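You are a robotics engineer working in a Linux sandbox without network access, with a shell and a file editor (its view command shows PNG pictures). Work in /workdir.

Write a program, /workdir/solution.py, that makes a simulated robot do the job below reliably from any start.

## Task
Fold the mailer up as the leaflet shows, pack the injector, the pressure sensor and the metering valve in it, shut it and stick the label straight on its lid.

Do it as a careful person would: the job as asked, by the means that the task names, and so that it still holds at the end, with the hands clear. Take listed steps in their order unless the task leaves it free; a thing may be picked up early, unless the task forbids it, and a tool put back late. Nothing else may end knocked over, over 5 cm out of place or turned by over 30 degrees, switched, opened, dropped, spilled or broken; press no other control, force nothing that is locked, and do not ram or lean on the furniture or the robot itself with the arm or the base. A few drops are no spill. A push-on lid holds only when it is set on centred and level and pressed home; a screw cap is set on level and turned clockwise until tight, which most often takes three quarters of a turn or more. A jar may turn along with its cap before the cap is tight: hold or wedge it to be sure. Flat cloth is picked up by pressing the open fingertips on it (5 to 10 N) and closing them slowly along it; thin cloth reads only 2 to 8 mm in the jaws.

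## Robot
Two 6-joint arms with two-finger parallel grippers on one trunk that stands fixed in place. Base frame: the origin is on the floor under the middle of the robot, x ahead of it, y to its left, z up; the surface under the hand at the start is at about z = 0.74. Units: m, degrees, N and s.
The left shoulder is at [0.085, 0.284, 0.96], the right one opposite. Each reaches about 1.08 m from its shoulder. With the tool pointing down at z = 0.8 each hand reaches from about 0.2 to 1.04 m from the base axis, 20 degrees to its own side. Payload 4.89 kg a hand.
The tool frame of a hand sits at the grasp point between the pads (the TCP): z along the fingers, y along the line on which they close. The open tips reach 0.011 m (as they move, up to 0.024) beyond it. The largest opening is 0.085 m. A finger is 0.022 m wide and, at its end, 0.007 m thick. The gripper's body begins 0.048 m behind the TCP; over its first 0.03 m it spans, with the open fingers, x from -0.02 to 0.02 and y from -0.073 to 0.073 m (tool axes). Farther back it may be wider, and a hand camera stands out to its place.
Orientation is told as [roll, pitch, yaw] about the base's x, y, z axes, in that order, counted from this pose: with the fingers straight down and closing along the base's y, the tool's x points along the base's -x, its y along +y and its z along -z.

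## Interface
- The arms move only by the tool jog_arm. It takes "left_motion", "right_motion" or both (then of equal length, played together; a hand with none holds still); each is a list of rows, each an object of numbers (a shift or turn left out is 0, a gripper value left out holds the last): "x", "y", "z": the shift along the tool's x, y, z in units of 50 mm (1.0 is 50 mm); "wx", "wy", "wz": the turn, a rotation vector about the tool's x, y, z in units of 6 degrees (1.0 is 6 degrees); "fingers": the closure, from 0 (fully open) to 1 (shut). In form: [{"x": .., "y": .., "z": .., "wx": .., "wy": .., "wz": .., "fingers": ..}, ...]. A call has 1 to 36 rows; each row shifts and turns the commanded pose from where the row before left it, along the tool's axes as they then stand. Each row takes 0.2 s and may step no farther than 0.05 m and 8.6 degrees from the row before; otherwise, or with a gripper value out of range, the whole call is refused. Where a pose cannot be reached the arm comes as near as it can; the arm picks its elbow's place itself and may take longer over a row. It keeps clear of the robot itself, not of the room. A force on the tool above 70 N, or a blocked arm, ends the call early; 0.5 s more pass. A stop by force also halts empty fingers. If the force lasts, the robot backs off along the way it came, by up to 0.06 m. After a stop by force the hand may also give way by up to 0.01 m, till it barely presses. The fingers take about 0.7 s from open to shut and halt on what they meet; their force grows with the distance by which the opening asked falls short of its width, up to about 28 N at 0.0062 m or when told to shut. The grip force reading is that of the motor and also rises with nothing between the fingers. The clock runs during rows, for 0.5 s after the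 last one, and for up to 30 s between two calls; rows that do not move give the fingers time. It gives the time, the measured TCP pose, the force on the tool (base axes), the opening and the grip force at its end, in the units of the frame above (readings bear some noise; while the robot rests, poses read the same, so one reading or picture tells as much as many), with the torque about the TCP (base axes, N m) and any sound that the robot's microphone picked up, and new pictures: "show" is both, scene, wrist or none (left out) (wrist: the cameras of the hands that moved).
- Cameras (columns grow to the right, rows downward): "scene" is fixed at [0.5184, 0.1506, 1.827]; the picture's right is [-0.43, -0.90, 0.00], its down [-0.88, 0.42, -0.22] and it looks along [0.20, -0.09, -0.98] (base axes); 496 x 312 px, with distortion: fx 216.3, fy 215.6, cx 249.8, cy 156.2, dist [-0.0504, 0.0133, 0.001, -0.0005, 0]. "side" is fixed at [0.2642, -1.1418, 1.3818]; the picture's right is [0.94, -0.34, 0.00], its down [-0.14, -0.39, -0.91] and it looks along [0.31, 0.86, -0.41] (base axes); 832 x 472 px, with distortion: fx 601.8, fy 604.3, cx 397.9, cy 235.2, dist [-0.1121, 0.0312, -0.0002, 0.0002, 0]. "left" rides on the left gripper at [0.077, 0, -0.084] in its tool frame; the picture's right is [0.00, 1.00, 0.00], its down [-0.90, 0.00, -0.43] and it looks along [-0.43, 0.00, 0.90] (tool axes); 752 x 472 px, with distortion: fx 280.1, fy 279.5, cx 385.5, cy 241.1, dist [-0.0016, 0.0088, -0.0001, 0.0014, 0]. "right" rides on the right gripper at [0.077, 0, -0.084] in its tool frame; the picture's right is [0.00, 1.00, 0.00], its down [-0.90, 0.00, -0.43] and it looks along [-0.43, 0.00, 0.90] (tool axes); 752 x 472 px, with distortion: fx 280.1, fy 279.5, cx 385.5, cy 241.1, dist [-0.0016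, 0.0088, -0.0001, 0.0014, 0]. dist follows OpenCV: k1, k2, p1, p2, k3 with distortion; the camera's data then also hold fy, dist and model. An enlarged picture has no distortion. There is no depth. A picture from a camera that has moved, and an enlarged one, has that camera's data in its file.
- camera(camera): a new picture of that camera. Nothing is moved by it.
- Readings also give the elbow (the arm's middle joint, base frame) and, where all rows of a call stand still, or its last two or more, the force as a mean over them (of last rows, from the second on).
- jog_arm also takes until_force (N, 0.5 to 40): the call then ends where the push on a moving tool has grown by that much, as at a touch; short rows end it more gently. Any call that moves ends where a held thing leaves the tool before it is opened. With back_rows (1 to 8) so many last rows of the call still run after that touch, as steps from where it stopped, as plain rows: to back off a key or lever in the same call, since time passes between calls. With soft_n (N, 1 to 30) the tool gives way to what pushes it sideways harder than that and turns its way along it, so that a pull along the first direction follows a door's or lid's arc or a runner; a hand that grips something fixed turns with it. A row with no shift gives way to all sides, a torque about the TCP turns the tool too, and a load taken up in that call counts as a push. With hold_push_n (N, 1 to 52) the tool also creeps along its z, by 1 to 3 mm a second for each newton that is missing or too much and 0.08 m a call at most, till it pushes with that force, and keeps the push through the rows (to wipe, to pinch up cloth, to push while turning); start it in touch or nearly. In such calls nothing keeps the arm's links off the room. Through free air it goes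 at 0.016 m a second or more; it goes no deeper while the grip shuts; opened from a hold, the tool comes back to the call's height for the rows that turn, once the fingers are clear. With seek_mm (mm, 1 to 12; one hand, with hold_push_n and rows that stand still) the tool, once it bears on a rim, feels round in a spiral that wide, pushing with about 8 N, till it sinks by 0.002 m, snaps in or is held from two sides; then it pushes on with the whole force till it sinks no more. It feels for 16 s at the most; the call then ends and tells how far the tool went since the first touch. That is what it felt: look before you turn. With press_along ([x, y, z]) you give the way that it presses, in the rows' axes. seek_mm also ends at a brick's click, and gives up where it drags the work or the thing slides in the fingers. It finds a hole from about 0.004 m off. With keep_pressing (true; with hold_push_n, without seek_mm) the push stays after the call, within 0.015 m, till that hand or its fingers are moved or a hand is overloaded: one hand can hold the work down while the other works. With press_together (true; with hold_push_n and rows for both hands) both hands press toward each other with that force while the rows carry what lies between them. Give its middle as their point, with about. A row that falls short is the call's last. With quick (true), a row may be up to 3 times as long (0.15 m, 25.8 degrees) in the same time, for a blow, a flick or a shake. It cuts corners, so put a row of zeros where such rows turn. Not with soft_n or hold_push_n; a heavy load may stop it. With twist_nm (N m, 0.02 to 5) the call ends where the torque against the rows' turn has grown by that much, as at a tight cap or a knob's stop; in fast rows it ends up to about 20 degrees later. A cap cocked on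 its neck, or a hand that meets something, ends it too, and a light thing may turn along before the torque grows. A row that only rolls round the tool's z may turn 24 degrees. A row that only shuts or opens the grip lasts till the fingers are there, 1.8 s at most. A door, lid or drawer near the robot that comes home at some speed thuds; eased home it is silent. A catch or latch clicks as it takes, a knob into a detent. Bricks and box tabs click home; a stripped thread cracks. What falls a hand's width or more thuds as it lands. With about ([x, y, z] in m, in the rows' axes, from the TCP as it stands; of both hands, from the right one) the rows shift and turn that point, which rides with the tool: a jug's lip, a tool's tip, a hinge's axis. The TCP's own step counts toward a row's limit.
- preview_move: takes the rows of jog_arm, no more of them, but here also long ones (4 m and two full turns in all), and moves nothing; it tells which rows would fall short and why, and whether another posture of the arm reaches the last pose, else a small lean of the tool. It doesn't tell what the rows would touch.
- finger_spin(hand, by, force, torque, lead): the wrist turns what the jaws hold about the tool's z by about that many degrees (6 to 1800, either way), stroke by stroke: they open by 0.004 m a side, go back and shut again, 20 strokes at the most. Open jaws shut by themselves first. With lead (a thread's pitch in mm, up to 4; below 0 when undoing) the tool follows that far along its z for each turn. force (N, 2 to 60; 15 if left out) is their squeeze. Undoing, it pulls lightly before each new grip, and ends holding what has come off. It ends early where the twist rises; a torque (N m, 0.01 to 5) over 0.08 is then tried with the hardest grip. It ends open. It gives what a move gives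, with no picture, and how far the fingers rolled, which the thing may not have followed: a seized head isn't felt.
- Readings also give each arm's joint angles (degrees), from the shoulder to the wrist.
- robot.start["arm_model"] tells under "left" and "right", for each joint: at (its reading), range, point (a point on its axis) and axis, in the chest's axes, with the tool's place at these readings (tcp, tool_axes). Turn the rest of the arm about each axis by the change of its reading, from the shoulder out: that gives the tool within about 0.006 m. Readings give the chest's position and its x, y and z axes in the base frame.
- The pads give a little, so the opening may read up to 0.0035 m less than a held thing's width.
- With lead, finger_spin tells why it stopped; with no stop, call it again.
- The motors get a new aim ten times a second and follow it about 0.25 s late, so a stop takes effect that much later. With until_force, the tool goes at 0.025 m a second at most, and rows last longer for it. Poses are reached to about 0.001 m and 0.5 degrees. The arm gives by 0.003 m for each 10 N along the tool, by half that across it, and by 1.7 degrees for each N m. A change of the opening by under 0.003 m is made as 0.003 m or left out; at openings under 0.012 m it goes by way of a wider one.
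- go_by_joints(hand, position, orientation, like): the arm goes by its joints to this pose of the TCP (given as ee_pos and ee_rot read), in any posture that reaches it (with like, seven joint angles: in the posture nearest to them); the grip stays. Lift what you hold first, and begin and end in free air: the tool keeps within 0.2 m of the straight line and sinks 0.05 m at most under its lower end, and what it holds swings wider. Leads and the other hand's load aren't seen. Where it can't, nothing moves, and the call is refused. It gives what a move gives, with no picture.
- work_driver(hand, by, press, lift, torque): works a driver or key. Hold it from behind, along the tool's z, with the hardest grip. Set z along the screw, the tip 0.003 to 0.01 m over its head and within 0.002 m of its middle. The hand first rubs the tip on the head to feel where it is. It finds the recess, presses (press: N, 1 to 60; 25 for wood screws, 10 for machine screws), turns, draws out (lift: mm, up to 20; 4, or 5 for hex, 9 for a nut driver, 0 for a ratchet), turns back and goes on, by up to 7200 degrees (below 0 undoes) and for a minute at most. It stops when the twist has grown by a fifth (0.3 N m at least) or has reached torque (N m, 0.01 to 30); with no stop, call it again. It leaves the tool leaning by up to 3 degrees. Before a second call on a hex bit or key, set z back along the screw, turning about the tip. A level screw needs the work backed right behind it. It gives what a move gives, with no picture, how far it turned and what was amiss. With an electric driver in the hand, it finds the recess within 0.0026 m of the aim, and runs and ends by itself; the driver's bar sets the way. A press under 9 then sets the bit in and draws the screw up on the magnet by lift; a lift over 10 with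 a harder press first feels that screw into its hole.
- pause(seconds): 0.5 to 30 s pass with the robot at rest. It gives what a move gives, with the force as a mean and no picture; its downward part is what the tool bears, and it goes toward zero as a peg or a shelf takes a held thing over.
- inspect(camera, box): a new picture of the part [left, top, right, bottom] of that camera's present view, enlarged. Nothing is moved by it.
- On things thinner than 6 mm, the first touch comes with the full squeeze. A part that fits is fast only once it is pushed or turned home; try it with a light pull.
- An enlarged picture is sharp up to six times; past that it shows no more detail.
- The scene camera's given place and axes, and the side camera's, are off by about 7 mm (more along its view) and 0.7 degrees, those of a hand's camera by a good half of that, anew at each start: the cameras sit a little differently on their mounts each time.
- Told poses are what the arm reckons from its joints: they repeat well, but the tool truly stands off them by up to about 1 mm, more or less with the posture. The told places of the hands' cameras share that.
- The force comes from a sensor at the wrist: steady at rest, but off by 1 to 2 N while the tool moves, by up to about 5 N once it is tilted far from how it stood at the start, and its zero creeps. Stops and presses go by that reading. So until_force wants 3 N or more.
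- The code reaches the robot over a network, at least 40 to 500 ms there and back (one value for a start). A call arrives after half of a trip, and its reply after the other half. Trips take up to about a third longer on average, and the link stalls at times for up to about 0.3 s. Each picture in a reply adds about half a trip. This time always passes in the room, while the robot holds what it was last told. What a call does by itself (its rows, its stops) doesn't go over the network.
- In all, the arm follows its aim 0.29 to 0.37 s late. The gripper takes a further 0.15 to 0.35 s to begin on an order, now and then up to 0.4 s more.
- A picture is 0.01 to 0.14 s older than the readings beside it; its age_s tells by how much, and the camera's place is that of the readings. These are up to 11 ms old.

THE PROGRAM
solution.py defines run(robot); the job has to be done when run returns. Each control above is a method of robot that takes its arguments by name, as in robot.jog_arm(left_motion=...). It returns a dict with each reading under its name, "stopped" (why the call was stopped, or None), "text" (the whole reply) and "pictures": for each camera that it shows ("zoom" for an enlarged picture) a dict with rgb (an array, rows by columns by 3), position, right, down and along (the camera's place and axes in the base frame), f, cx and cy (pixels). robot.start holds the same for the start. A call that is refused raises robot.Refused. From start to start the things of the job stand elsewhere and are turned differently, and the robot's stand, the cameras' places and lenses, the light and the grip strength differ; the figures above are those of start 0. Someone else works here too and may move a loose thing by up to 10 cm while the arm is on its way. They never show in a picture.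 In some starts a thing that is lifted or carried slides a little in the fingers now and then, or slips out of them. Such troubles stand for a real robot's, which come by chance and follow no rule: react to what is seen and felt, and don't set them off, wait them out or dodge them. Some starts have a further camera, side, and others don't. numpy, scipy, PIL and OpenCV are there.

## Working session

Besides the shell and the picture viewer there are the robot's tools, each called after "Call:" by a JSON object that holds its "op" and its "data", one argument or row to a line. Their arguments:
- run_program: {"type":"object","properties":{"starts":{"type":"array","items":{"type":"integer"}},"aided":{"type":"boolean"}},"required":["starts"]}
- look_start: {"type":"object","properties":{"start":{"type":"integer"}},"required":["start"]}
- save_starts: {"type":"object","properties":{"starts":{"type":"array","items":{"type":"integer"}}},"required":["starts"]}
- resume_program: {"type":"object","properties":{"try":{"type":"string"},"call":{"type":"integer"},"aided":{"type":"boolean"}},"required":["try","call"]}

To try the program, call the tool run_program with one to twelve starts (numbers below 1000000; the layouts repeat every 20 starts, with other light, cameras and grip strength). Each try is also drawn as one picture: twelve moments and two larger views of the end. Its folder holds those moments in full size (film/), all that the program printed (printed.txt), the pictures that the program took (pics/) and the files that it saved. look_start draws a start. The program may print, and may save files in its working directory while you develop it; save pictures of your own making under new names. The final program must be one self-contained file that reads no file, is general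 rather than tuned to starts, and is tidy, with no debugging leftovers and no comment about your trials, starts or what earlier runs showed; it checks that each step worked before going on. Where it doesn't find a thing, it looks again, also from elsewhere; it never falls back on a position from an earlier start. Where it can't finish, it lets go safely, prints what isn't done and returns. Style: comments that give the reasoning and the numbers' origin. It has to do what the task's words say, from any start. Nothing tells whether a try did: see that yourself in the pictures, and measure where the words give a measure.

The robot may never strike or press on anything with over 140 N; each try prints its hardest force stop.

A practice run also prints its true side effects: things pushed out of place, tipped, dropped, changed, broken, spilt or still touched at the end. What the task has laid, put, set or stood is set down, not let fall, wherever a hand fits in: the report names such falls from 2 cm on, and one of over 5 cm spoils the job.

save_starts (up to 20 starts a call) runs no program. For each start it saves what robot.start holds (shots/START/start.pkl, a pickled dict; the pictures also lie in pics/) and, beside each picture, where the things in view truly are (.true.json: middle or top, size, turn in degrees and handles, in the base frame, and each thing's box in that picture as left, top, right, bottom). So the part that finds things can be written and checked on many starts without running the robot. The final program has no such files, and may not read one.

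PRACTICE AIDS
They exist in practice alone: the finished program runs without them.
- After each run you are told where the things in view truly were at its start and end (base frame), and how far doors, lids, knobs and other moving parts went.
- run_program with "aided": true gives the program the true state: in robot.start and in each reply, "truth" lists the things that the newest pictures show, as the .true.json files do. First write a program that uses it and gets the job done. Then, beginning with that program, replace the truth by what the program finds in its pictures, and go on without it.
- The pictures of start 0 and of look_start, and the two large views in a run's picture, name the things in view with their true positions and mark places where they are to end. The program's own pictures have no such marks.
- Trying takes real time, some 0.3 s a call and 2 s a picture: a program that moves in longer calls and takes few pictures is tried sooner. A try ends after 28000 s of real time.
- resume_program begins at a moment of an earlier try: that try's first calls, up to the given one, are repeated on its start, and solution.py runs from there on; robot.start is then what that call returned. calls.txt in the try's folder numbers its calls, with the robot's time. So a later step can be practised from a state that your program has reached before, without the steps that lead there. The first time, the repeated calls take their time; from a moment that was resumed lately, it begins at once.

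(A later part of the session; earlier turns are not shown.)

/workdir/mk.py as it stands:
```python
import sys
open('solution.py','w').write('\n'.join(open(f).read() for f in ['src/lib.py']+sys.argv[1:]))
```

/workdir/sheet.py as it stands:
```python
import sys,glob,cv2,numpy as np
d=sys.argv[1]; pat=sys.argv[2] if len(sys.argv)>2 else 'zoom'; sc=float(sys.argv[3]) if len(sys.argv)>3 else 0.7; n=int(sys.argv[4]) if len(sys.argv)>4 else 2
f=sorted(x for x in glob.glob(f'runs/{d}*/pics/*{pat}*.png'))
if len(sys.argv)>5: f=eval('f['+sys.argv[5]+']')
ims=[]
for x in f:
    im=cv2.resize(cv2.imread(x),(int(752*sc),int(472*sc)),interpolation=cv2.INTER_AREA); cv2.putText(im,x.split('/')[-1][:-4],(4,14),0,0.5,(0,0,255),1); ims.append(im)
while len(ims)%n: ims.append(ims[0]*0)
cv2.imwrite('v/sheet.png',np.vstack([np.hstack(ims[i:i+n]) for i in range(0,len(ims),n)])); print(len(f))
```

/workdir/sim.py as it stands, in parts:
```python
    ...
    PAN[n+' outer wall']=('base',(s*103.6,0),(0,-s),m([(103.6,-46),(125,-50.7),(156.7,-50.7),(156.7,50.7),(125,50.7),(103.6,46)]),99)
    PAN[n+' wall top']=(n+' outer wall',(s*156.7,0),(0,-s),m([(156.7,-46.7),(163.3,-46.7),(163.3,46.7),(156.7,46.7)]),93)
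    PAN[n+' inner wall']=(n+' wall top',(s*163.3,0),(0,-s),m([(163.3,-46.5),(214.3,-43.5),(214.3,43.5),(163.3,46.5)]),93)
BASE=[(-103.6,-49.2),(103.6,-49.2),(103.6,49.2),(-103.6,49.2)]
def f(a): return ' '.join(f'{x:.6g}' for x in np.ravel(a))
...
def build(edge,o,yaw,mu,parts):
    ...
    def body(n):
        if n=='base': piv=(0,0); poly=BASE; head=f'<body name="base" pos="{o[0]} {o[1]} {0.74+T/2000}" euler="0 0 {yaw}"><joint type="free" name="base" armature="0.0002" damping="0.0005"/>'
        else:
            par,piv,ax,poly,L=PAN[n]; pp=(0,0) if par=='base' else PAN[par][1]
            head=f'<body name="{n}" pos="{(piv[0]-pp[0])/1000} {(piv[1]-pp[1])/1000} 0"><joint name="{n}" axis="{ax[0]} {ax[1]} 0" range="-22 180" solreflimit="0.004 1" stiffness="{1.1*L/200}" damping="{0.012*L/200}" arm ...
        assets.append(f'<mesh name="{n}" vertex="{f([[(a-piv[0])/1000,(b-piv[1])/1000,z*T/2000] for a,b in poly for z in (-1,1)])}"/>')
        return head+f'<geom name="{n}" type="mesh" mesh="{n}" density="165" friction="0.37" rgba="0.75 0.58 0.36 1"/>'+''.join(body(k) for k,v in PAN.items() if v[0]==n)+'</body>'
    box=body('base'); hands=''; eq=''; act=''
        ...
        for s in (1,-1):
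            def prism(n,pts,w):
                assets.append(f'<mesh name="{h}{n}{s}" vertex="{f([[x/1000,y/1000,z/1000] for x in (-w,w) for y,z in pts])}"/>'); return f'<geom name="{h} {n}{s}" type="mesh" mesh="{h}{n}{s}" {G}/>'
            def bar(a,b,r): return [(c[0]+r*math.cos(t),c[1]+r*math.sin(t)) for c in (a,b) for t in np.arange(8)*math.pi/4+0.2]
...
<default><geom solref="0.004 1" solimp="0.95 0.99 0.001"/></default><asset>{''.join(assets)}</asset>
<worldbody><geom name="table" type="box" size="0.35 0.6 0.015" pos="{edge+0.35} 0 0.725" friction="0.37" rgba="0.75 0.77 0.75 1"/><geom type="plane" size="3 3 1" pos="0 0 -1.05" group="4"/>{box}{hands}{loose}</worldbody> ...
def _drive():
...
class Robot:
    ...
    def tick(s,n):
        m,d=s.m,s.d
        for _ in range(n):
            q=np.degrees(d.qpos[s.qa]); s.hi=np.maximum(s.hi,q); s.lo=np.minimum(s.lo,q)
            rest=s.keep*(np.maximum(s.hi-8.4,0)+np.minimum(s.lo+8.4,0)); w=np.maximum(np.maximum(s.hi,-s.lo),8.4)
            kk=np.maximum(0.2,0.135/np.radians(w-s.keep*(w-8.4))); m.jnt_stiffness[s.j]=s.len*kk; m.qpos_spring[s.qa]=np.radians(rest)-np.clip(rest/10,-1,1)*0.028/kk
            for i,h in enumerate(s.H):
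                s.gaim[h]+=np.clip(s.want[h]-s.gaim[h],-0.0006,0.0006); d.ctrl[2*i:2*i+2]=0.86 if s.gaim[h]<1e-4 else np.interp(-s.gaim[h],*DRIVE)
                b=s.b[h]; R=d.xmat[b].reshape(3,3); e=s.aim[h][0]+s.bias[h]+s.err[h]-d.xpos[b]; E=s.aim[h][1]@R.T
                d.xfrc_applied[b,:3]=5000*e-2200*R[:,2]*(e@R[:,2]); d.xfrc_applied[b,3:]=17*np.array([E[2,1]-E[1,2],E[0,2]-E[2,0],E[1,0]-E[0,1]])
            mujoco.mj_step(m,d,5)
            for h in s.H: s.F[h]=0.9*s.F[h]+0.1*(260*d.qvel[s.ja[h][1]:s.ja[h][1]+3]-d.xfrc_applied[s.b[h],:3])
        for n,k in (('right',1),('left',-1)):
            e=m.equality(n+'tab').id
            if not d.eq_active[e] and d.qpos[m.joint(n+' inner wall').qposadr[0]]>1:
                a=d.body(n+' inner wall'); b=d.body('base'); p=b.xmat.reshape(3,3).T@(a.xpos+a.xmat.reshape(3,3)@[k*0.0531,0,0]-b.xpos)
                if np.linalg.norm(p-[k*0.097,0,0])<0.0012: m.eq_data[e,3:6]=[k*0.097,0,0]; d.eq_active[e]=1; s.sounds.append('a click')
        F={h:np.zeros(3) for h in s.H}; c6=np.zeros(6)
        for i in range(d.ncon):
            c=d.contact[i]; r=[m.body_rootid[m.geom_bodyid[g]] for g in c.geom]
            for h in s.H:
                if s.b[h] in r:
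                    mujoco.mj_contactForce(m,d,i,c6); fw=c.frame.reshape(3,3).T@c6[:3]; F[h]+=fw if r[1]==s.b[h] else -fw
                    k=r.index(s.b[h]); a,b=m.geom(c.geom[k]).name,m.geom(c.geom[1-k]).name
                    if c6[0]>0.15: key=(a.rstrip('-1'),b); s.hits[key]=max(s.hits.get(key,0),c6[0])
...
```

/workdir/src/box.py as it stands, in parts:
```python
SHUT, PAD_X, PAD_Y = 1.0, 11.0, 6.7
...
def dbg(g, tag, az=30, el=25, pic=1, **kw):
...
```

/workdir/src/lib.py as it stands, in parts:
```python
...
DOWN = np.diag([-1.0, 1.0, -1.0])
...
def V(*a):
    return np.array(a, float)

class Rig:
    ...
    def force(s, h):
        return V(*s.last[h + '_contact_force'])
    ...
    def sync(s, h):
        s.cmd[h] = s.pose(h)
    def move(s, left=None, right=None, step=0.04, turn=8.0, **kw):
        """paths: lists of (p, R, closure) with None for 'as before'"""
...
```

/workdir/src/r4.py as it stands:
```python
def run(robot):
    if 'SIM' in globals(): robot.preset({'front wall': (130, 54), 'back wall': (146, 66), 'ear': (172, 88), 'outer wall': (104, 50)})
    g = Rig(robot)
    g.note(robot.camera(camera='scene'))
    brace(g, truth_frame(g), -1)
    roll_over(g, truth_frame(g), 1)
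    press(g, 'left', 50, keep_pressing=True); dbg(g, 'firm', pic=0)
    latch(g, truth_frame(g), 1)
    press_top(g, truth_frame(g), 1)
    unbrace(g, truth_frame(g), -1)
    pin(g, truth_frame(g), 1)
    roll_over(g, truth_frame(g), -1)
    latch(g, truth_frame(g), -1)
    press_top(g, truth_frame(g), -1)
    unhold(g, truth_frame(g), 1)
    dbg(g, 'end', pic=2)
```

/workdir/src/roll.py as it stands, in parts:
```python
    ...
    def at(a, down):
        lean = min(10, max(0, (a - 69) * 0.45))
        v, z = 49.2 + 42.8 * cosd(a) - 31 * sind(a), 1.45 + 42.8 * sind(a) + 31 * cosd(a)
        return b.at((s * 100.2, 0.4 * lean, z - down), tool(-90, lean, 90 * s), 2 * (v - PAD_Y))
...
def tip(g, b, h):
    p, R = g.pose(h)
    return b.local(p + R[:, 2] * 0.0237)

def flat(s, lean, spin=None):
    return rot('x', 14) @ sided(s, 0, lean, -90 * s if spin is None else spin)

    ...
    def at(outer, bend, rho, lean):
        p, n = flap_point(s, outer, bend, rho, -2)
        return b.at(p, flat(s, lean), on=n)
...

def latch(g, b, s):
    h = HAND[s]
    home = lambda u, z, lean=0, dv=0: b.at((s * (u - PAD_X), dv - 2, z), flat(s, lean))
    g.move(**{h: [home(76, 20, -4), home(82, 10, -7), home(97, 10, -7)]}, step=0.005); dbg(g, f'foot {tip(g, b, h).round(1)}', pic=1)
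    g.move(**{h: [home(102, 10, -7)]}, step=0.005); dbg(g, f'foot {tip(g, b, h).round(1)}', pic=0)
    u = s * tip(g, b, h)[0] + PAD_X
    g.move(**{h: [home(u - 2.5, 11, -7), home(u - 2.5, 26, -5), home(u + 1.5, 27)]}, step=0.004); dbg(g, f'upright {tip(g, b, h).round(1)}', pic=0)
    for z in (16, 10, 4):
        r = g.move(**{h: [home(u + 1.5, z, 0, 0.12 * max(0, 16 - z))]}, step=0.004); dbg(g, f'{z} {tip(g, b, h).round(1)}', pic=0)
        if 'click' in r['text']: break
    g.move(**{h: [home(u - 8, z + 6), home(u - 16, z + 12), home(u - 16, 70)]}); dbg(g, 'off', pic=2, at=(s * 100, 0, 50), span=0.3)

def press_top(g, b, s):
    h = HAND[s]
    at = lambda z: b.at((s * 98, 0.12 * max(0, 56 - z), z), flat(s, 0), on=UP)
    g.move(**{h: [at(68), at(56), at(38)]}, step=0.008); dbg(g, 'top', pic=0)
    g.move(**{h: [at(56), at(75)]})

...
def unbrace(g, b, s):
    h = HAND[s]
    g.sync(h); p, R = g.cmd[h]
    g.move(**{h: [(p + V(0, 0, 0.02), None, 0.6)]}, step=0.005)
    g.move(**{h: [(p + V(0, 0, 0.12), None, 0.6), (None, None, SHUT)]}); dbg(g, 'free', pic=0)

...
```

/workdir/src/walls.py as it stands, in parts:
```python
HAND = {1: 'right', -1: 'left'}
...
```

```bash
cd /workdir && python3 - <<'E'
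s=open('src/roll.py').read()
s=s.replace("""    g.move(**{h: [(p + V(0, 0, 0.02), None, 0.6)]}, step=0.005)
    g.move(**{h: [(p + V(0, 0, 0.12), None, 0.6), (None, None, SHUT)]}); dbg(g, 'free', pic=0)""",
"""    g.move(**{h: [(p + V(0, 0, 0.045),), ()]}, step=0.006)
    g.sync(h)
    g.move(**{h: [(p + V(0, 0, 0.12), None, SHUT)]}); dbg(g, 'free', pic=0)""")
open('src/roll.py','w').write(s)
s=open('src/r4.py').read().replace("'left', 50","'left', 44"); open('src/r4.py','w').write(s)
s=open('sim.py').read()
s=s.replace("""def prism(n,pts,w):
                assets.append(f'<mesh name="{h}{n}{s}" vertex="{f([[x/1000,y/1000,z/1000] for x in (-w,w) for y,z in pts])}"/>')""",
"""def prism(n,pts,w):
                assets.append(f'<mesh name="{h}{n}{s}" vertex="{f([[x/1000*(0.7 if n=="knuckle" and z>20 else 1),y/1000,z/1000] for x in (-w,w) for y,z in pts])}"/>')""")
s=s.replace("""        return head+f'<geom name="{n}" type="mesh" mesh="{n}" density="165" friction="0.37" rgba="0.75 0.58 0.36 1"/>'+""",
"""        G='density="165" friction="0.42" rgba="0.75 0.58 0.36 1"'
        if n=='base':
            geo=''.join(f'<geom name="base{i}" type="box" pos="{(a+b)/2000} {(c+d)/2000} 0" size="{(b-a)/2000} {(d-c)/2000} {T/2000}" {G}/>' for i,(a,b,c,d) in enumerate([(-95.1,95.1,-49.2,49.2),(99.1,103.6,-49.2,49.2),(-103.6,-99.1,-49.2,49.2)]))
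        else: geo=f'<geom name="{n}" type="mesh" mesh="{n}" {G}/>'
        if 'inner' in n: geo+=f'<geom name="{n} tab" type="box" pos="{0.0524 if "right" in n else -0.0524} 0 0" size="0.0015 0.008 {T/2000}" {G}/>'
        return head+geo+""")
s=s.replace('''pos="{edge+0.35} 0 0.725" friction="0.37"''','''pos="{edge+0.35} 0 0.725" friction="0.42"''')
s=s.replace("s.sounds.append('a click')","s.sounds.append('click')").replace("<0.0012: m.eq_data","<0.0009: m.eq_data")
open('sim.py','w').write(s)
E
python3 mk.py src/box.py src/walls.py src/roll.py src/r4.py && python3 sim.py - "edge=0.603,o=(0.67,-0.03),yaw=-90" | grep -v '^    ' | cut -c1-170
```

```text
[on ears] t=5 fw=60 bw=71 rfe=88 rbe=88 row=49 lfe=88 lbe=88 low=49 (0.670 -0.030 -90.0 t0) L F[0, 0, 10] e4 g83 R F[0, 0, 0] e0 g85
[closed] t=8 fw=92 bw=92 lid=-5 rfe=88 rbe=88 row=49 lfe=88 lbe=88 low=49 (0.670 -0.030 -90.0 t0) L F[2, 0, 17] e6 g15 R F[0, 0, 0] e0 g85
[braced] t=9 fw=90 bw=88 rfe=88 rbe=88 row=49 lfe=88 lbe=88 low=48 (0.670 -0.030 -90.0 t0) L F[2, 0, 15] e5 g20 R F[0, 0, 0] e0 g85
[up] t=14 fw=91 bw=88 rfe=90 rbe=90 row=91 rwt=37 riw=15 lfe=92 lbe=93 low=48 (0.669 -0.029 -89.9 t5) L F[2, 0, 14] e5 g20 R F[0, -2, 0] e1 g0
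[bent] t=15 fw=91 bw=88 rfe=90 rbe=90 row=90 rwt=66 riw=20 lfe=88 lbe=88 low=48 (0.669 -0.030 -89.9 t0) L F[2, 0, 14] e5 g20 R F[0, 0, 2] e1 g0
[down] t=16 fw=91 bw=88 rfe=89 rbe=89 row=86 rwt=81 riw=48 lfe=88 lbe=88 low=48 (0.669 -0.030 -89.9 t0) L F[2, 0, 14] e5 g20 R F[0, 2, 3] e1 g0
[firm] t=17 fw=92 bw=86 lid=-3 rfe=89 rbe=89 row=86 rwt=82 riw=49 lfe=88 lbe=88 low=48 (0.669 -0.030 -89.8 t0) L F[11, 0, 44] e2 g23 R F[0, 2, 2] e1 g0
[foot [84.1 -2.1 11.7]] t=20 fw=92 bw=82 lid=-3 rfe=89 rbe=89 row=89 rwt=74 riw=104 lfe=87 lbe=87 low=47 (0.667 -0.031 -89.6 t0) L F[13, -1, 44] e2 g25 R F[1, 9, 5] e3 g0
[foot [87.4 -2.4 11.6]] t=21 fw=92 bw=81 lid=-3 rfe=89 rbe=89 row=89 rwt=74 riw=106 lfe=87 lbe=86 low=47 (0.667 -0.032 -89.7 t0) L F[13, -3, 44] e2 g25 R F[-1, 16, 4] e4 
[upright [87.  -2.2 26.5]] t=23 fw=92 bw=80 lid=-5 rfe=89 rbe=89 row=89 rwt=75 riw=105 lfe=87 lbe=85 low=47 (0.665 -0.032 -89.6 t0) L F[13, -1, 44] e2 g26 R F[-1, 9, -2] 
[16 [87.5 -2.6 20.5]] t=24 fw=92 bw=80 lid=-6 rfe=89 rbe=90 row=89 rwt=79 riw=101 lfe=87 lbe=85 low=47 (0.665 -0.032 -89.4 t0) L F[13, -1, 44] e3 g26 R F[0, 7, 13] e5 g0
[10 [87.6 -2.8 19.6]] t=25 fw=92 bw=80 lid=-7 rfe=89 rbe=90 row=89 rwt=84 riw=97 lfe=87 lbe=84 low=46 (0.665 -0.032 -89.3 t0) L F[12, -1, 44] e3 g26 R F[-1, 7, 28] e10 g0
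   >> ['sound: click']
[4 [87.6 -2.7 18.5]] t=26 fw=91 bw=81 lid=-8 rfe=89 rbe=89 row=89 rwt=90 riw=90 lfe=87 lbe=84 low=46 (0.665 -0.032 -89.2 t0) L F[11, 0, 44] e3 g26 R F[-2, 8, 42] e15 g0
[off] t=27 fw=92 bw=81 lid=-11 rfe=89 rbe=90 row=89 rwt=84 riw=96 lfe=87 lbe=84 low=46 (0.664 -0.032 -89.2 t0) L F[11, 0, 44] e3 g26 R F[0, 0, 0] e0 g0
[top] t=29 fw=91 bw=81 lid=-15 rfe=89 rbe=89 row=89 rwt=90 riw=89 lfe=87 lbe=84 low=46 (0.663 -0.032 -89.0 t0) L F[10, 0, 44] e3 g26 R F[-1, 0, 49] e17 g0
[free] t=34 fw=83 bw=82 lid=-5 rfe=89 rbe=90 row=89 rwt=85 riw=95 lfe=87 lbe=83 low=46 (0.666 -0.032 -90.7 t0) L F[0, 0, 0] e0 g0 R F[0, 0, 0] e0 g0
[pinned] t=43 fw=81 bw=83 lid=-4 rfe=89 rbe=89 row=89 rwt=85 riw=95 lfe=86 lbe=83 low=45 (0.666 -0.032 -90.7 t0) L F[0, 0, 0] e0 g0 R F[4, 0, 40] e6 g0
[up] t=46 fw=81 bw=83 lid=-4 rfe=90 rbe=89 row=89 rwt=85 riw=95 lfe=90 lbe=90 low=91 lwt=29 liw=16 (0.666 -0.032 -90.8 t0) L F[-1, 0, 2] e1 g0 R F[2, 0, 40] e6 g0
[bent] t=47 fw=81 bw=83 lid=-4 rfe=90 rbe=89 row=89 rwt=84 riw=95 lfe=90 lbe=90 low=88 lwt=65 liw=23 (0.666 -0.032 -90.8 t0) L F[0, 0, 2] e1 g0 R F[2, 0, 40] e6 g0
[down] t=48 fw=81 bw=83 lid=-4 rfe=90 rbe=89 row=89 rwt=84 riw=95 lfe=88 lbe=88 low=86 lwt=72 liw=59 (0.666 -0.032 -90.8 t0) L F[0, -3, 2] e1 g0 R F[2, 0, 40] e6 g0
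[foot [-85.4  -2.1   9.9]] t=51 fw=81 bw=83 lid=-4 rfe=90 rbe=89 row=89 rwt=84 riw=96 lfe=89 lbe=89 low=90 lwt=74 liw=106 (0.666 -0.032 -90.9 t0) L F[0, -3, -1] e1 g0 R F
[foot [-86.9  -2.2  10. ]] t=51 fw=81 bw=83 lid=-4 rfe=90 rbe=89 row=89 rwt=84 riw=96 lfe=89 lbe=89 low=89 lwt=75 liw=106 (0.665 -0.031 -90.8 t0) L F[-1, -19, -1] e4 g0 R
[upright [-86.6  -2.   26.7]] t=53 fw=81 bw=83 lid=-4 rfe=90 rbe=89 row=89 rwt=84 riw=95 lfe=89 lbe=89 low=89 lwt=76 liw=104 (0.665 -0.030 -90.8 t0) L F[-1, -9, -1] e2 g0
[16 [-86.8  -2.5  20. ]] t=54 fw=82 bw=83 lid=-4 rfe=90 rbe=89 row=89 rwt=84 riw=95 lfe=89 lbe=89 low=89 lwt=84 liw=96 (0.665 -0.030 -90.8 t0) L F[0, -8, 12] e4 g0 R F[2,
   >> ['sound: click']
[10 [-86.8  -2.5  18.9]] t=55 fw=82 bw=83 lid=-4 rfe=90 rbe=89 row=89 rwt=84 riw=95 lfe=89 lbe=89 low=89 lwt=90 liw=90 (0.665 -0.030 -90.8 t0) L F[-1, -8, 26] e9 g0 R F[3
[off] t=57 fw=82 bw=84 lid=-4 rfe=90 rbe=89 row=89 rwt=85 riw=95 lfe=89 lbe=89 low=89 lwt=87 liw=93 (0.665 -0.030 -90.8 t0) L F[0, 0, 0] e0 g0 R F[3, 1, 40] e6 g0
[top] t=59 fw=82 bw=84 lid=-4 rfe=89 rbe=89 row=89 rwt=85 riw=95 lfe=89 lbe=89 low=89 lwt=91 liw=89 (0.665 -0.030 -90.9 t0) L F[-1, 0, 49] e17 g0 R F[3, 0, 40] e6 g0
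[end] t=65 fw=83 bw=84 lid=-4 rfe=89 rbe=89 row=89 rwt=86 riw=94 lfe=89 lbe=89 low=89 lwt=87 liw=93 (0.665 -0.030 -90.9 t0) L F[0, 0, 0] e0 g0 R F[0, 0, 0] e0 g0
sim 65 s in 12 s
```

Call:
{"op": "resume_program", "data": {
  "try": "020_start14",
  "call": 58,
  "aided": true
}}

```text
start 14: the program ran to its end; ended at 223 s after 41 calls; force stops 1, the hardest at 70 N; side effects: wp box left inner is still touched; picture: runs/032_start14/film.png
truly, at the start (base frame, m): mailer middle [0.715, -0.007, 0.741], turned -85.0 degrees; injector middle [0.649, 0.325, 0.75], turned -84.0 degrees; mailer inside top [0.719, -0.007, 0.743], turned -85.0 degrees; pressure sensor middle [0.802, 0.307, 0.752], turned -74.0 degrees; metering valve middle [0.89, 0.216, 0.751], turned -115.0 degrees; label middle [0.722, -0.403, 0.816], turned -114.0 degrees; mailer right front ear middle [0.651, -0.134, 0.741], turned to -0.0 degrees (shut 90.0, open 0.0); mailer right inner wall middle [0.73, -0.195, 0.741], turned to 0.0 degrees (shut 90.0, open 0.0); mailer right wall top middle [0.728, -0.167, 0.741], turned to 0.0 degrees (shut 90.0, open 0.0); mailer right outer wall middle [0.725, -0.137, 0.741], turned to -0.0 degrees (shut 90.0, open 0.0); mailer front wall middle [0.64, -0.013, 0.741], turned to 0.0 degrees (shut 90.0, open 0.0); mailer right back ear middle [0.798, -0.122, 0.741], turned to 0.0 degrees (shut 90.0, open 0.0); label feeder middle [0.77, -0.424, 0.777], turned -114.0 degrees; mailer left inner wall middle [0.7, 0.181, 0.741], turned to 0.0 degrees (shut 90.0, open 0.0); mailer left wall top middle [0.702, 0.152, 0.741], turned to -0.0 degrees (shut 90.0, open 0.0); mailer left outer wall middle [0.704, 0.122, 0.741], turned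 to -0.0 degrees (shut 90.0, open 0.0)
truly, at the end (base frame, m): mailer middle [0.671, -0.017, 0.741], turned -92.0 degrees; injector middle [0.649, 0.325, 0.75], turned -84.0 degrees; mailer inside top [0.675, -0.018, 0.743], turned -92.0 degrees; pressure sensor middle [0.802, 0.307, 0.752], turned -74.0 degrees; metering valve middle [0.89, 0.216, 0.751], turned -115.0 degrees; label middle [0.722, -0.403, 0.816], turned -114.0 degrees; mailer left inner wall middle [0.675, 0.111, 0.802], turned to 58.0 degrees (shut 90.0, open 0.0); mailer left front ear middle [0.633, 0.086, 0.773], turned to 83.6 degrees (shut 90.0, open 0.0); mailer left wall top middle [0.675, 0.127, 0.779], turned to 33.0 degrees (shut 90.0, open 0.0); mailer left back ear middle [0.715, 0.083, 0.773], turned to 83.9 degrees (shut 90.0, open 0.0); mailer left outer wall middle [0.675, 0.106, 0.759], turned to 40.7 degrees (shut 90.0, open 0.0); mailer left lid wing middle [0.769, 0.091, 0.831], turned to -1.4 degrees (shut 90.0, open 0.0); mailer front wall middle [0.611, -0.016, 0.765], turned to 64.7 degrees (shut 90.0, open 0.0); mailer back wall middle [0.732, -0.019, 0.765], turned to 63.8 degrees (shut 90.0, open 0.0); mailer lid middle [0.765, -0.02, 0.831], turned to -1.0 degrees (shut 90.0, open 0.0); mailer right inner wall middle [0.667, -0.144, 0.802], turned to 47.6 degrees (shut 90.0, open 0.0)
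truly, parts that move: mailer right front ear turns from 90 (shut) to 0 (open) degrees: -0 at the start, -0 to 90.1 on the way, 81.7 at the end; mailer right inner wall turns from 90 (shut) to 0 (open) degrees: 0 at the start, 0 to 93.8 on the way, 47.6 at the end; mailer right wall top turns from 90 (shut) to 0 (open) degrees: 0 at the start, 0 to 93 on the way, 44.8 at the end; mailer right outer wall turns from 90 (shut) to 0 (open) degrees: -0 at the start, -0 to 90.5 on the way, 41 at the end; mailer front wall turns from 90 (shut) to 0 (open) degrees: 0 at the start, 0 to 91 on the way, 64.7 at the end; mailer right back ear turns from 90 (shut) to 0 (open) degrees: 0 at the start, 0 to 92 on the way, 89.4 at the end; mailer left inner wall turns from 90 (shut) to 0 (open) degrees: 0 at the start, 0 to 108.3 on the way, 58 at the end; mailer left wall top turns from 90 (shut) to 0 (open) degrees: -0 at the start, -0 to 68 on the way, 33 at the end
 low=99 lfe=115 (0.671 -0.034 -91.0 t0) L F[-1, 0, 0] e2 g0 R F[-10, -4, 40] e5 g0
[bent] t=199 liw=14 rfe=89 lwt=58 row=41 rbe=89 riw=48 lfe=111 low=98 rwt=45 lbe=110 (0.671 -0.034 -91.0 t0) L F[0, 0, 1] e2 g0 R F[-10, -5, 40] e5 g0
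[down] t=200 liw=61 lwt=68 rfe=89 row=41 low=92 lfe=98 rbe=89 riw=48 lbe=98 rwt=45 (0.671 -0.034 -91.0 t0) L F[0, -2, 3] e3 g0 R F[-10, -4, 40] e5 g0
   >> ['stops so far: 1, the hardest at 70 N', 'stopped in row 11 (right hand): the force on the tool passed its limit at 70 N (the readings are from after the stop); the commanded pose is now the measured one']
[foot [-77.8  -2.4  10.1]] t=203 liw=102 low=89 lwt=63 rfe=89 lfe=89 row=42 rbe=89 lbe=89 riw=48 rwt=45 (0.671 -0.029 -91.0 t0) L F[-1, -2, 0] e0 g0 R F[-3, 2, 5] e6 g0
   >> ['stops so far: 1, the hardest at 70 N']
[foot [-89.5  -2.4  10. ]] t=204 liw=105 low=89 row=41 rfe=82 lwt=59 lfe=89 rbe=89 riw=48 rwt=45 lbe=89 (0.671 -0.017 -92.0 t0) L F[0, -3, -2] e1 g0 R F[-1, 2, 4] e6 g0
   >> ['stops so far: 1, the hardest at 70 N']
[upright [-90.2  -2.4  27.4]] t=207 liw=101 lwt=56 row=41 rfe=82 low=88 lfe=89 rbe=89 riw=48 rwt=45 lbe=89 (0.671 -0.017 -92.0 t0) L F[0, -3, -1] e1 g0 R F[-1, 2, 4] e6 g0
   >> ['stops so far: 1, the hardest at 70 N']
[16 [-90.3  -2.   15.5]] t=208 liw=104 low=89 lwt=60 row=41 rfe=82 lfe=89 rbe=89 riw=48 lbe=89 rwt=45 (0.671 -0.017 -92.0 t0) L F[-1, -2, 0] e1 g0 R F[-1, 1, 4] e6 g0
   >> ['stops so far: 1, the hardest at 70 N']
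[10 [-90.5  -1.9  10. ]] t=210 liw=107 low=89 lwt=59 row=41 rfe=82 lfe=89 rbe=89 riw=48 lbe=89 rwt=45 (0.671 -0.017 -92.0 t0) L F[-2, -3, 2] e1 g0 R F[-1, 2, 3] e6 g0
   >> ['stops so far: 1, the hardest at 70 N']
[4 [-90.4  -0.4   4.2]] t=211 liw=108 low=89 row=41 rfe=82 lwt=58 lfe=89 rbe=89 riw=48 lbe=89 rwt=45 (0.671 -0.017 -92.0 t0) L F[0, -3, 0] e1 g0 R F[-1, 2, 4] e6 g0
   >> ['stops so far: 1, the hardest at 70 N']
[off] t=212 row=41 rfe=82 rbe=89 riw=48 rwt=45 liw=62 lfe=84 lbe=84 lwt=36 low=54 (0.671 -0.017 -92.0 t0) L F[-1, 0, -1] e1 g0 R F[-1, 1, 4] e6 g0
   >> ['stops so far: 1, the hardest at 70 N']
[top] t=216 liw=63 row=41 rfe=82 lfe=84 rbe=89 low=37 riw=48 lbe=84 lwt=34 rwt=45 (0.671 -0.017 -92.0 t0) L F[-1, -1, 0] e1 g0 R F[-1, 1, 4] e6 g0
   >> ['stops so far: 1, the hardest at 70 N']
   >> ['stops so far: 1, the hardest at 70 N']
   >> ['stops so far: 1, the hardest at 70 N']
[end] t=223 liw=58 lfe=84 lwt=33 lbe=84 low=41 fw=65 bw=64 riw=48 (0.671 -0.017 -92.0 t0) L F[-1, -1, -1] e1 g0 R F[0, 0, 0] e1 g0
```

```bash
cd /workdir && head -19 runs/032_start14/printed.txt | cut -c1-200; python3 sheet.py 032 zoom 0.9 2
```

```text
[on ears] t=146 low=48 lbe=87 lfe=90 bw=73 fw=71 (0.670 -0.030 -91.0 t0) L F[0, 0, 8] e4 g86 R F[0, 0, 0] e0 g0
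[closed] t=149 lbe=87 lfe=89 low=48 bw=91 fw=91 lid=-4 (0.670 -0.030 -91.0 t0) L F[-1, 0, 10] e6 g17 R F[0, 0, 0] e0 g0
[braced] t=151 lbe=87 lfe=89 low=48 bw=90 fw=90 lid=-2 (0.670 -0.030 -91.0 t0) L F[0, -1, 6] e5 g18 R F[0, 0, -1] e0 g0
[up] t=156 riw=14 lbe=88 lfe=91 low=48 rwt=33 row=90 (0.670 -0.030 -91.0 t2) L F[0, -1, 6] e5 g21 R F[0, -2, 1] e1 g0
[bent] t=158 riw=12 lbe=87 lfe=90 low=48 rwt=71 row=90 rfe=90 (0.670 -0.030 -91.0 t0) L F[0, -1, 5] e5 g21 R F[1, -1, 2] e1 g0
[down] t=159 riw=34 rwt=92 lfe=89 lbe=87 low=48 row=87 rfe=89 rbe=90 (0.670 -0.031 -91.0 t0) L F[0, -1, 6] e5 g21 R F[0, 3, 3] e1 g0
[firm] t=161 riw=34 rwt=93 lbe=87 lfe=90 low=48 row=88 rfe=89 rbe=89 (0.670 -0.031 -91.0 t0) L F[-7, 2, 44] e2 g27 R F[0, 3, 2] e1 g0
[foot [76.3 -2.9 15.4]] t=164 riw=70 rwt=92 row=89 rfe=89 lbe=86 lfe=88 low=40 rbe=89 (0.670 -0.035 -91.0 t0) L F[-4, -7, 41] e4 g26 R F[3, 24, 9] e11 g0
[foot [81.9 -3.1 15.4]] t=165 riw=93 row=89 rwt=77 rfe=89 lbe=86 lfe=88 low=39 rbe=89 (0.670 -0.035 -91.0 t0) L F[-4, -7, 41] e4 g26 R F[0, 25, 10] e10 g0
[upright [83.1 -2.9 27.8]] t=168 rwt=76 riw=94 row=89 rfe=89 lbe=85 lfe=88 low=35 rbe=89 (0.670 -0.035 -91.0 t1) L F[-5, -3, 44] e4 g27 R F[-1, 3, 0] e1 g0
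[16 [82.1 -2.6 18.8]] t=169 riw=94 rwt=76 row=89 rfe=89 lbe=85 lfe=88 rbe=89 low=36 (0.670 -0.035 -91.0 t0) L F[-4, -4, 43] e4 g27 R F[-1, 5, 4] e3 g0
[10 [81.6 -2.2 14.4]] t=171 riw=94 row=89 rwt=76 rfe=89 lbe=85 lfe=88 rbe=89 low=36 (0.670 -0.035 -91.0 t0) L F[-4, -4, 44] e4 g27 R F[-1, 6, 8] e5 g0
[4 [81.3 -1.2 13.3]] t=172 riw=94 row=89 rwt=76 rfe=89 lbe=85 lfe=88 rbe=89 low=36 (0.670 -0.035 -91.0 t0) L F[-4, -5, 43] e4 g27 R F[-2, 8, 18] e10 g0
[off] t=174 lbe=85 lfe=88 low=34 riw=54 rfe=89 rwt=55 (0.670 -0.035 -91.0 t0) L F[-5, -3, 44] e4 g27 R F[0, 0, 0] e0 g0
[top] t=178 riw=51 lbe=85 lfe=87 rfe=89 low=33 rbe=89 row=35 rwt=48 (0.671 -0.034 -91.0 t0) L F[-5, -3, 44] e3 g27 R F[0, 0, 0] e1 g0
   >> ['stopped in row 9 (left hand): the held thing left the tool; the commanded pose is now the measured one']
[free] t=183 riw=48 rfe=89 rwt=45 rbe=89 row=38 fw=69 bw=67 (0.671 -0.034 -91.0 t0) L F[0, 0, -1] e1 g0 R F[-1, 0, 0] e1 g0
[pinned] t=194 rfe=89 row=41 rbe=89 riw=48 rwt=45 fw=69 bw=67 (0.671 -0.034 -91.0 t0) L F[-1, -1, -1] e1 g0 R F[-11, -5, 41] e5 g0
[up] t=197 liw=13 rfe=89 row=41 rbe=89 lwt=17 riw=48 rwt=45 fw=68 low=99 lfe=115 (0.671 -0.034 -91.0 t0) L F[-1, 0, 0] e2 g0 R F[-10, -4, 40] e5 g0
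3
```

View /workdir/v/sheet.png

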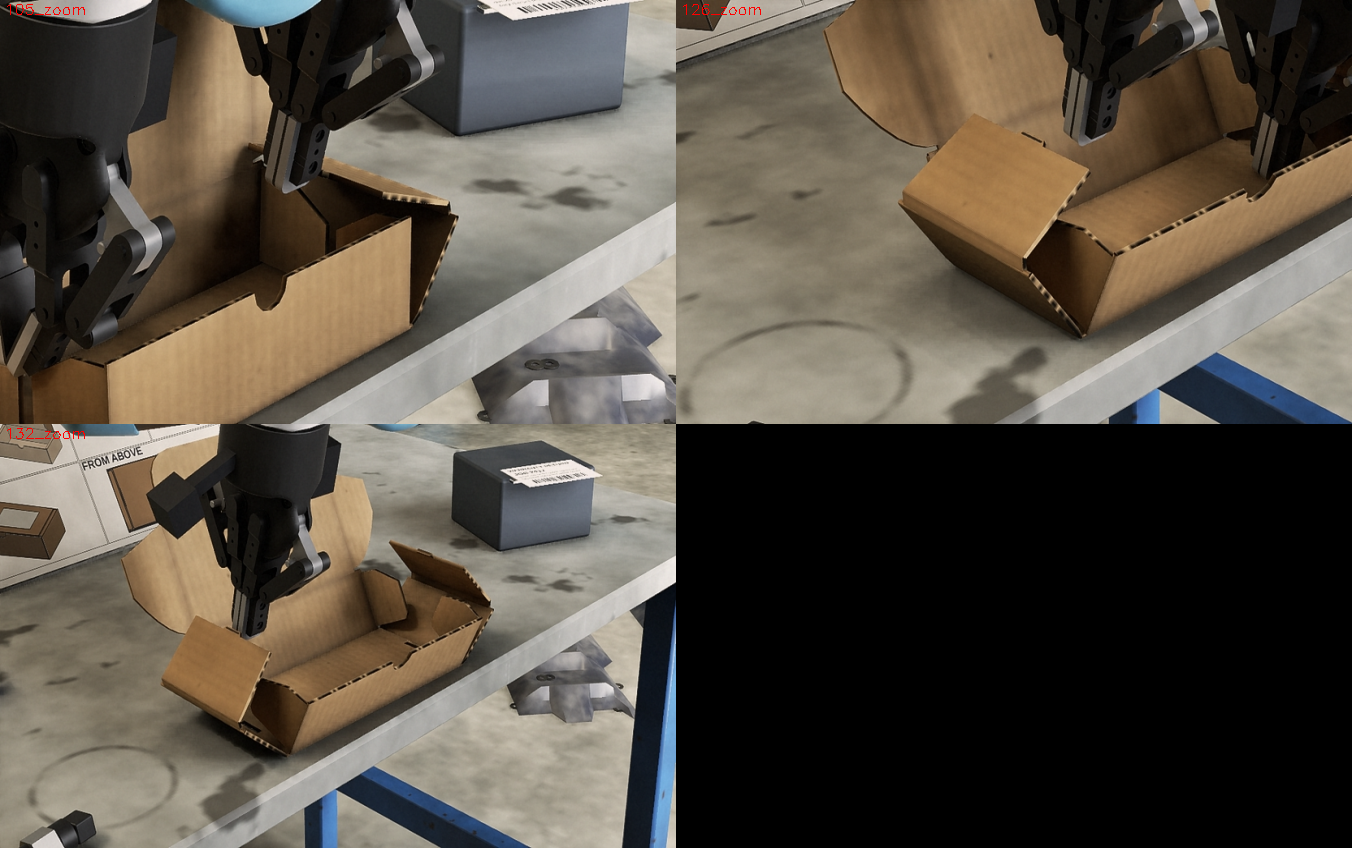

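```bash
cd /workdir
cat sweep.py; python3 - <<'E'
s=open('sim.py').read()
s=s.replace("""[(156.7,-46.7),(163.3,-46.7),(163.3,46.7),(156.7,46.7)]),93)""","""[(156.7,-46.7),(163.3,-46.7),(163.3,46.7),(156.7,46.7)]),140)""").replace("""(163.3,46.5)]),93)""","""(163.3,46.5)]),140)""").replace('friction="0.42"','friction="0.39"')
open('sim.py','w').write(s)
s=open('src/roll.py').read()
a=s.index('def latch(g, b, s):'); b=s.index('def press_top(')
s=s[:a]+'''def latch(g, b, s):
    h = HAND[s]
    home = lambda u, z, lean=0, dv=0: b.at((s * (u - PAD_X), dv - 2, z), flat(s, lean))
    push = lambda: -s * g.force(h) @ b.B[:, 0]
    g.move(**{h: [home(69, 24, -3), home(69, 13, -7), home(84, 14, -7)]}, step=0.005); dbg(g, f'foot {tip(g, b, h).round(1)}', pic=1)
    for u in (91, 97, 101, 104, 107):
        g.move(**{h: [home(u, min(tip(g, b, h)[2] + 1.5, 19), -7)]}, step=0.004); dbg(g, f'foot {tip(g, b, h).round(1)}', pic=0)
        if push() > 17 and s * tip(g, b, h)[0] + PAD_X > 94: break
    u, z = s * tip(g, b, h)[0] + PAD_X, tip(g, b, h)[2]
    g.move(**{h: [home(u - 1.5, z, -7), home(u - 1.5, 26, -5), home(u + 1.5, 27)]}, step=0.004); dbg(g, f'upright {tip(g, b, h).round(1)}', pic=0)
    for z in (14, 7):
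        r = g.move(**{h: [home(u + 1.5, z, 0, 0.12 * max(0, 16 - z))]}, step=0.004); dbg(g, f'{z} {tip(g, b, h).round(1)}', pic=0)
        if 'click' in r['text']: break
    g.move(**{h: [home(u - 8, z + 6), home(u - 16, z + 12), home(u - 16, 70)]}); dbg(g, 'off', pic=2, at=(s * 100, 0, 50), span=0.3)

'''+s[b:]
open('src/roll.py','w').write(s)
E
python3 mk.py src/box.py src/walls.py src/roll.py src/r4.py && python3 sim.py - "edge=0.603,o=(0.67,-0.03),yaw=-90" | grep -v '^    ' | cut -c1-190; sed -n '59,70p' runs/032_start14/calls.txt
```

```text
"""python3 sweep.py trial.py : trial.py defines CASES (list of dicts), N and trial(ns, sim, rng, **case) -> str"""
import sys, io, contextlib, numpy as np, multiprocessing as mp, sim
T={}; exec(open(sys.argv[1]).read(),T)
def one(a):
    i,k=a; ns={'SIM':1}; exec(open('solution.py').read(),ns)
    with contextlib.redirect_stdout(io.StringIO()):
        try: return T['trial'](ns,sim,np.random.default_rng(k),**T['CASES'][i])
        except Exception as e: return 'ERR '+repr(e)[:60]
if __name__=='__main__':
    with mp.Pool() as p:
        R=p.map(one,[(i,k) for i in range(len(T['CASES'])) for k in range(T['N'])],1)
    for i,c in enumerate(T['CASES']): print(c,'|',' | '.join(R[i*T['N']:(i+1)*T['N']]))
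[on ears] t=5 fw=60 bw=71 rfe=88 rbe=88 row=49 lfe=88 lbe=88 low=49 (0.670 -0.030 -90.0 t0) L F[0, 0, 10] e4 g83 R F[0, 0, 0] e0 g85
[closed] t=8 fw=92 bw=92 lid=-5 rfe=88 rbe=88 row=49 lfe=88 lbe=88 low=49 (0.670 -0.030 -90.0 t0) L F[2, 0, 17] e6 g15 R F[0, 0, 0] e0 g85
[braced] t=9 fw=90 bw=88 rfe=88 rbe=88 row=49 lfe=88 lbe=88 low=48 (0.670 -0.030 -90.0 t0) L F[2, 0, 15] e5 g20 R F[0, 0, 0] e0 g85
[up] t=14 fw=91 bw=88 rfe=90 rbe=90 row=91 rwt=38 riw=15 lfe=93 lbe=94 low=48 (0.670 -0.029 -89.8 t6) L F[2, 1, 14] e5 g20 R F[0, -3, 1] e1 g0
[bent] t=15 fw=91 bw=88 rfe=90 rbe=90 row=90 rwt=64 riw=20 lfe=88 lbe=88 low=48 (0.669 -0.030 -89.8 t0) L F[2, 0, 14] e5 g20 R F[0, 1, 4] e1 g0
[down] t=16 fw=91 bw=88 rfe=89 rbe=89 row=86 rwt=85 riw=43 lfe=88 lbe=88 low=48 (0.669 -0.030 -89.8 t0) L F[2, 0, 14] e5 g20 R F[0, 4, 4] e2 g0
[firm] t=17 fw=92 bw=86 lid=-3 rfe=89 rbe=89 row=86 rwt=85 riw=44 lfe=88 lbe=88 low=48 (0.669 -0.030 -89.7 t0) L F[11, 0, 44] e2 g23 R F[0, 3, 4] e1 g0
[foot [72.3 -2.1 14. ]] t=20 fw=92 bw=83 lid=-4 rfe=89 rbe=89 row=89 rwt=84 riw=80 lfe=88 lbe=87 low=47 (0.668 -0.030 -89.5 t0) L F[13, 0, 44] e2 g24 R F[0, 3, 0] e1 g0
[foot [78.5 -2.2 15.4]] t=21 fw=92 bw=82 lid=-4 rfe=89 rbe=89 row=89 rwt=80 riw=90 lfe=88 lbe=87 low=47 (0.667 -0.031 -89.4 t1) L F[13, 0, 44] e2 g25 R F[-1, 7, -1] e1 g0
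[foot [83.9 -2.2 16.9]] t=22 fw=92 bw=81 lid=-4 rfe=89 rbe=89 row=89 rwt=75 riw=101 lfe=87 lbe=86 low=47 (0.666 -0.032 -89.2 t1) L F[12, -2, 44] e2 g26 R F[-1, 10, -1] e2 g0
[foot [87.7 -2.3 18.2]] t=23 fw=92 bw=80 lid=-5 rfe=89 rbe=90 row=89 rwt=75 riw=106 lfe=87 lbe=86 low=47 (0.666 -0.032 -89.1 t1) L F[12, -2, 44] e2 g26 R F[-1, 11, -1] e2 g0
[foot [89.5 -2.4 19. ]] t=24 fw=92 bw=79 lid=-6 rfe=89 rbe=90 row=89 rwt=76 riw=105 lfe=87 lbe=84 low=45 (0.665 -0.034 -88.9 t2) L F[10, -5, 44] e3 g26 R F[-2, 16, -1] e3 g0
[foot [91.6 -2.4 19.2]] t=24 fw=92 bw=79 lid=-7 rfe=89 rbe=90 row=89 rwt=76 riw=105 lfe=86 lbe=82 low=38 (0.664 -0.036 -88.6 t2) L F[8, -8, 44] e3 g27 R F[-2, 20, 0] e4 g0
[upright [90.1 -1.8 25.7]] t=26 fw=92 bw=78 lid=-10 rfe=89 rbe=89 row=89 rwt=75 riw=104 lfe=86 lbe=79 low=38 (0.664 -0.038 -88.1 t2) L F[8, -7, 44] e4 g27 R F[0, 16, -4] e4 g0
[14 [92.  -2.  16.3]] t=27 fw=92 bw=77 lid=-11 rfe=89 rbe=90 row=89 rwt=74 riw=105 lfe=86 lbe=76 llw=-2 low=37 (0.663 -0.038 -87.9 t0) L F[11, -6, 44] e5 g28 R F[0, 6, 7] e3 g0
[7 [91.5 -1.3  9.2]] t=28 fw=92 bw=77 lid=-12 rfe=89 rbe=90 row=89 rwt=74 riw=105 lfe=86 lbe=75 llw=-3 low=37 (0.663 -0.039 -87.8 t0) L F[11, -4, 44] e5 g28 R F[0, 9, 6] e3 g0
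[off] t=29 fw=92 bw=76 lid=-12 rfe=89 rbe=90 row=89 rwt=73 riw=106 lfe=87 lbe=74 llw=-3 low=37 (0.662 -0.039 -87.9 t1) L F[11, 1, 44] e6 g28 R F[0, 0, 0] e0 g0
[top] t=32 fw=92 bw=70 lid=-6 rfe=89 rbe=88 row=86 rwt=79 riw=40 lfe=87 lbe=72 llw=-2 low=37 (0.661 -0.039 -87.7 t0) L F[16, 2, 44] e8 g30 R F[-2, 2, 53] e19 g0
[free] t=36 fw=66 bw=69 lid=-3 rfe=89 rbe=87 row=61 rwt=48 riw=46 lfe=88 lbe=74 low=38 (0.661 -0.039 -90.0 t0) L F[0, 0, 0] e0 g0 R F[0, 0, 0] e0 g0
[pinned] t=45 fw=62 bw=68 lid=-2 rfe=88 rbe=86 row=50 rwt=42 riw=46 lfe=87 lbe=75 low=39 (0.661 -0.039 -90.0 t0) L F[0, 0, 0] e0 g0 R F[2, 0, 40] e6 g0
[up] t=48 fw=62 bw=68 lid=-2 rfe=87 rbe=86 row=50 rwt=41 riw=46 lfe=108 lbe=112 low=99 lwt=21 liw=9 (0.661 -0.039 -90.1 t0) L F[-1, 1, 2] e1 g0 R F[0, 0, 40] e7 g0
[bent] t=49 fw=61 bw=67 lid=-2 rfe=87 rbe=86 row=50 rwt=41 riw=46 lfe=101 lbe=103 low=95 lwt=56 liw=22 (0.661 -0.039 -90.1 t0) L F[-1, 0, 4] e2 g0 R F[0, 0, 40] e7 g0
[down] t=50 fw=61 bw=66 lid=-2 rfe=87 rbe=86 row=50 rwt=41 riw=46 lfe=89 lbe=90 low=88 lwt=79 liw=50 (0.661 -0.039 -90.1 t0) L F[0, -1, 6] e2 g0 R F[0, 0, 40] e7 g0
[foot [-72.2  -1.9  14.1]] t=53 fw=61 bw=66 lid=-2 rfe=87 rbe=86 row=49 rwt=40 riw=46 lfe=88 lbe=88 low=88 lwt=78 liw=84 (0.661 -0.038 -90.1 t0) L F[0, -3, 0] e1 g0 R F[0, 0, 40] e7 g0
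[foot [-79.1  -1.9  15.4]] t=54 fw=61 bw=66 lid=-2 rfe=87 rbe=86 row=49 rwt=40 riw=46 lfe=88 lbe=88 low=88 lwt=78 liw=93 (0.661 -0.038 -90.1 t0) L F[0, -4, -1] e1 g0 R F[0, 1, 40] e7 g0
[foot [-84.2  -1.9  16.4]] t=55 fw=61 bw=66 lid=-2 rfe=87 rbe=86 row=49 rwt=40 riw=46 lfe=88 lbe=88 low=88 lwt=74 liw=103 (0.661 -0.038 -90.1 t0) L F[0, -8, -2] e2 g0 R F[0, 1, 40] e7 g0
[foot [-86.9  -1.9  17.1]] t=56 fw=61 bw=65 lid=-2 rfe=87 rbe=86 row=49 rwt=40 riw=46 lfe=88 lbe=88 low=89 lwt=75 liw=106 (0.661 -0.038 -90.1 t0) L F[0, -14, -3] e3 g0 R F[0, 2, 40] e7 g0
[foot [-88.6  -1.9  17.9]] t=56 fw=61 bw=65 lid=-2 rfe=87 rbe=86 row=49 rwt=40 riw=46 lfe=88 lbe=88 low=88 lwt=75 liw=106 (0.661 -0.036 -90.0 t0) L F[0, -20, -3] e4 g0 R F[0, 7, 40] e7 g0
[upright [-88.4  -2.   26.8]] t=58 fw=61 bw=65 lid=-2 rfe=86 rbe=86 row=48 rwt=40 riw=46 lfe=88 lbe=88 low=89 lwt=76 liw=104 (0.661 -0.036 -90.0 t0) L F[0, -8, -1] e2 g0 R F[0, 3, 40] e7 g0
[14 [-88.5  -2.5  20.1]] t=60 fw=61 bw=65 lid=-2 rfe=86 rbe=85 row=48 rwt=39 riw=46 lfe=88 lbe=88 low=88 lwt=83 liw=98 (0.661 -0.036 -90.0 t0) L F[0, -8, 17] e6 g0 R F[0, 2, 40] e7 g0
   >> ['sound: click']
[7 [-88.5  -2.5  19. ]] t=60 fw=61 bw=64 lid=-2 rfe=86 rbe=85 row=48 rwt=39 riw=46 lfe=88 lbe=88 low=88 lwt=88 liw=92 (0.661 -0.036 -90.0 t0) L F[-1, -9, 34] e12 g0 R F[0, 2, 40] e7 g0
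[off] t=62 fw=60 bw=64 lid=-2 rfe=86 rbe=85 row=48 rwt=39 riw=46 lfe=88 lbe=88 low=88 lwt=84 liw=95 (0.661 -0.036 -90.0 t0) L F[0, 0, 0] e0 g0 R F[0, 1, 40] e7 g0
[top] t=64 fw=60 bw=64 lid=-2 rfe=86 rbe=85 row=48 rwt=39 riw=46 lfe=88 lbe=88 low=89 lwt=90 liw=89 (0.661 -0.036 -90.0 t0) L F[-1, -1, 49] e17 g0 R F[0, 0, 40] e6 g0
[end] t=70 fw=60 bw=63 lid=-2 rfe=86 rbe=85 row=47 rwt=38 riw=46 lfe=88 lbe=88 low=88 lwt=84 liw=95 (0.662 -0.036 -90.0 t0) L F[0, 0, 0] e0 g0 R F[0, 0, 0] e0 g0
sim 70 s in 10 s
59 139.0 s camera
60 143.6 s jog_arm
61 146.3 s jog_arm
62 149.3 s jog_arm
63 151.4 s jog_arm
64 156.3 s jog_arm
65 157.9 s jog_arm
66 159.2 s jog_arm
67 161.1 s jog_arm
68 164.1 s jog_arm
69 165.1 s jog_arm
70 167.9 s jog_arm
```

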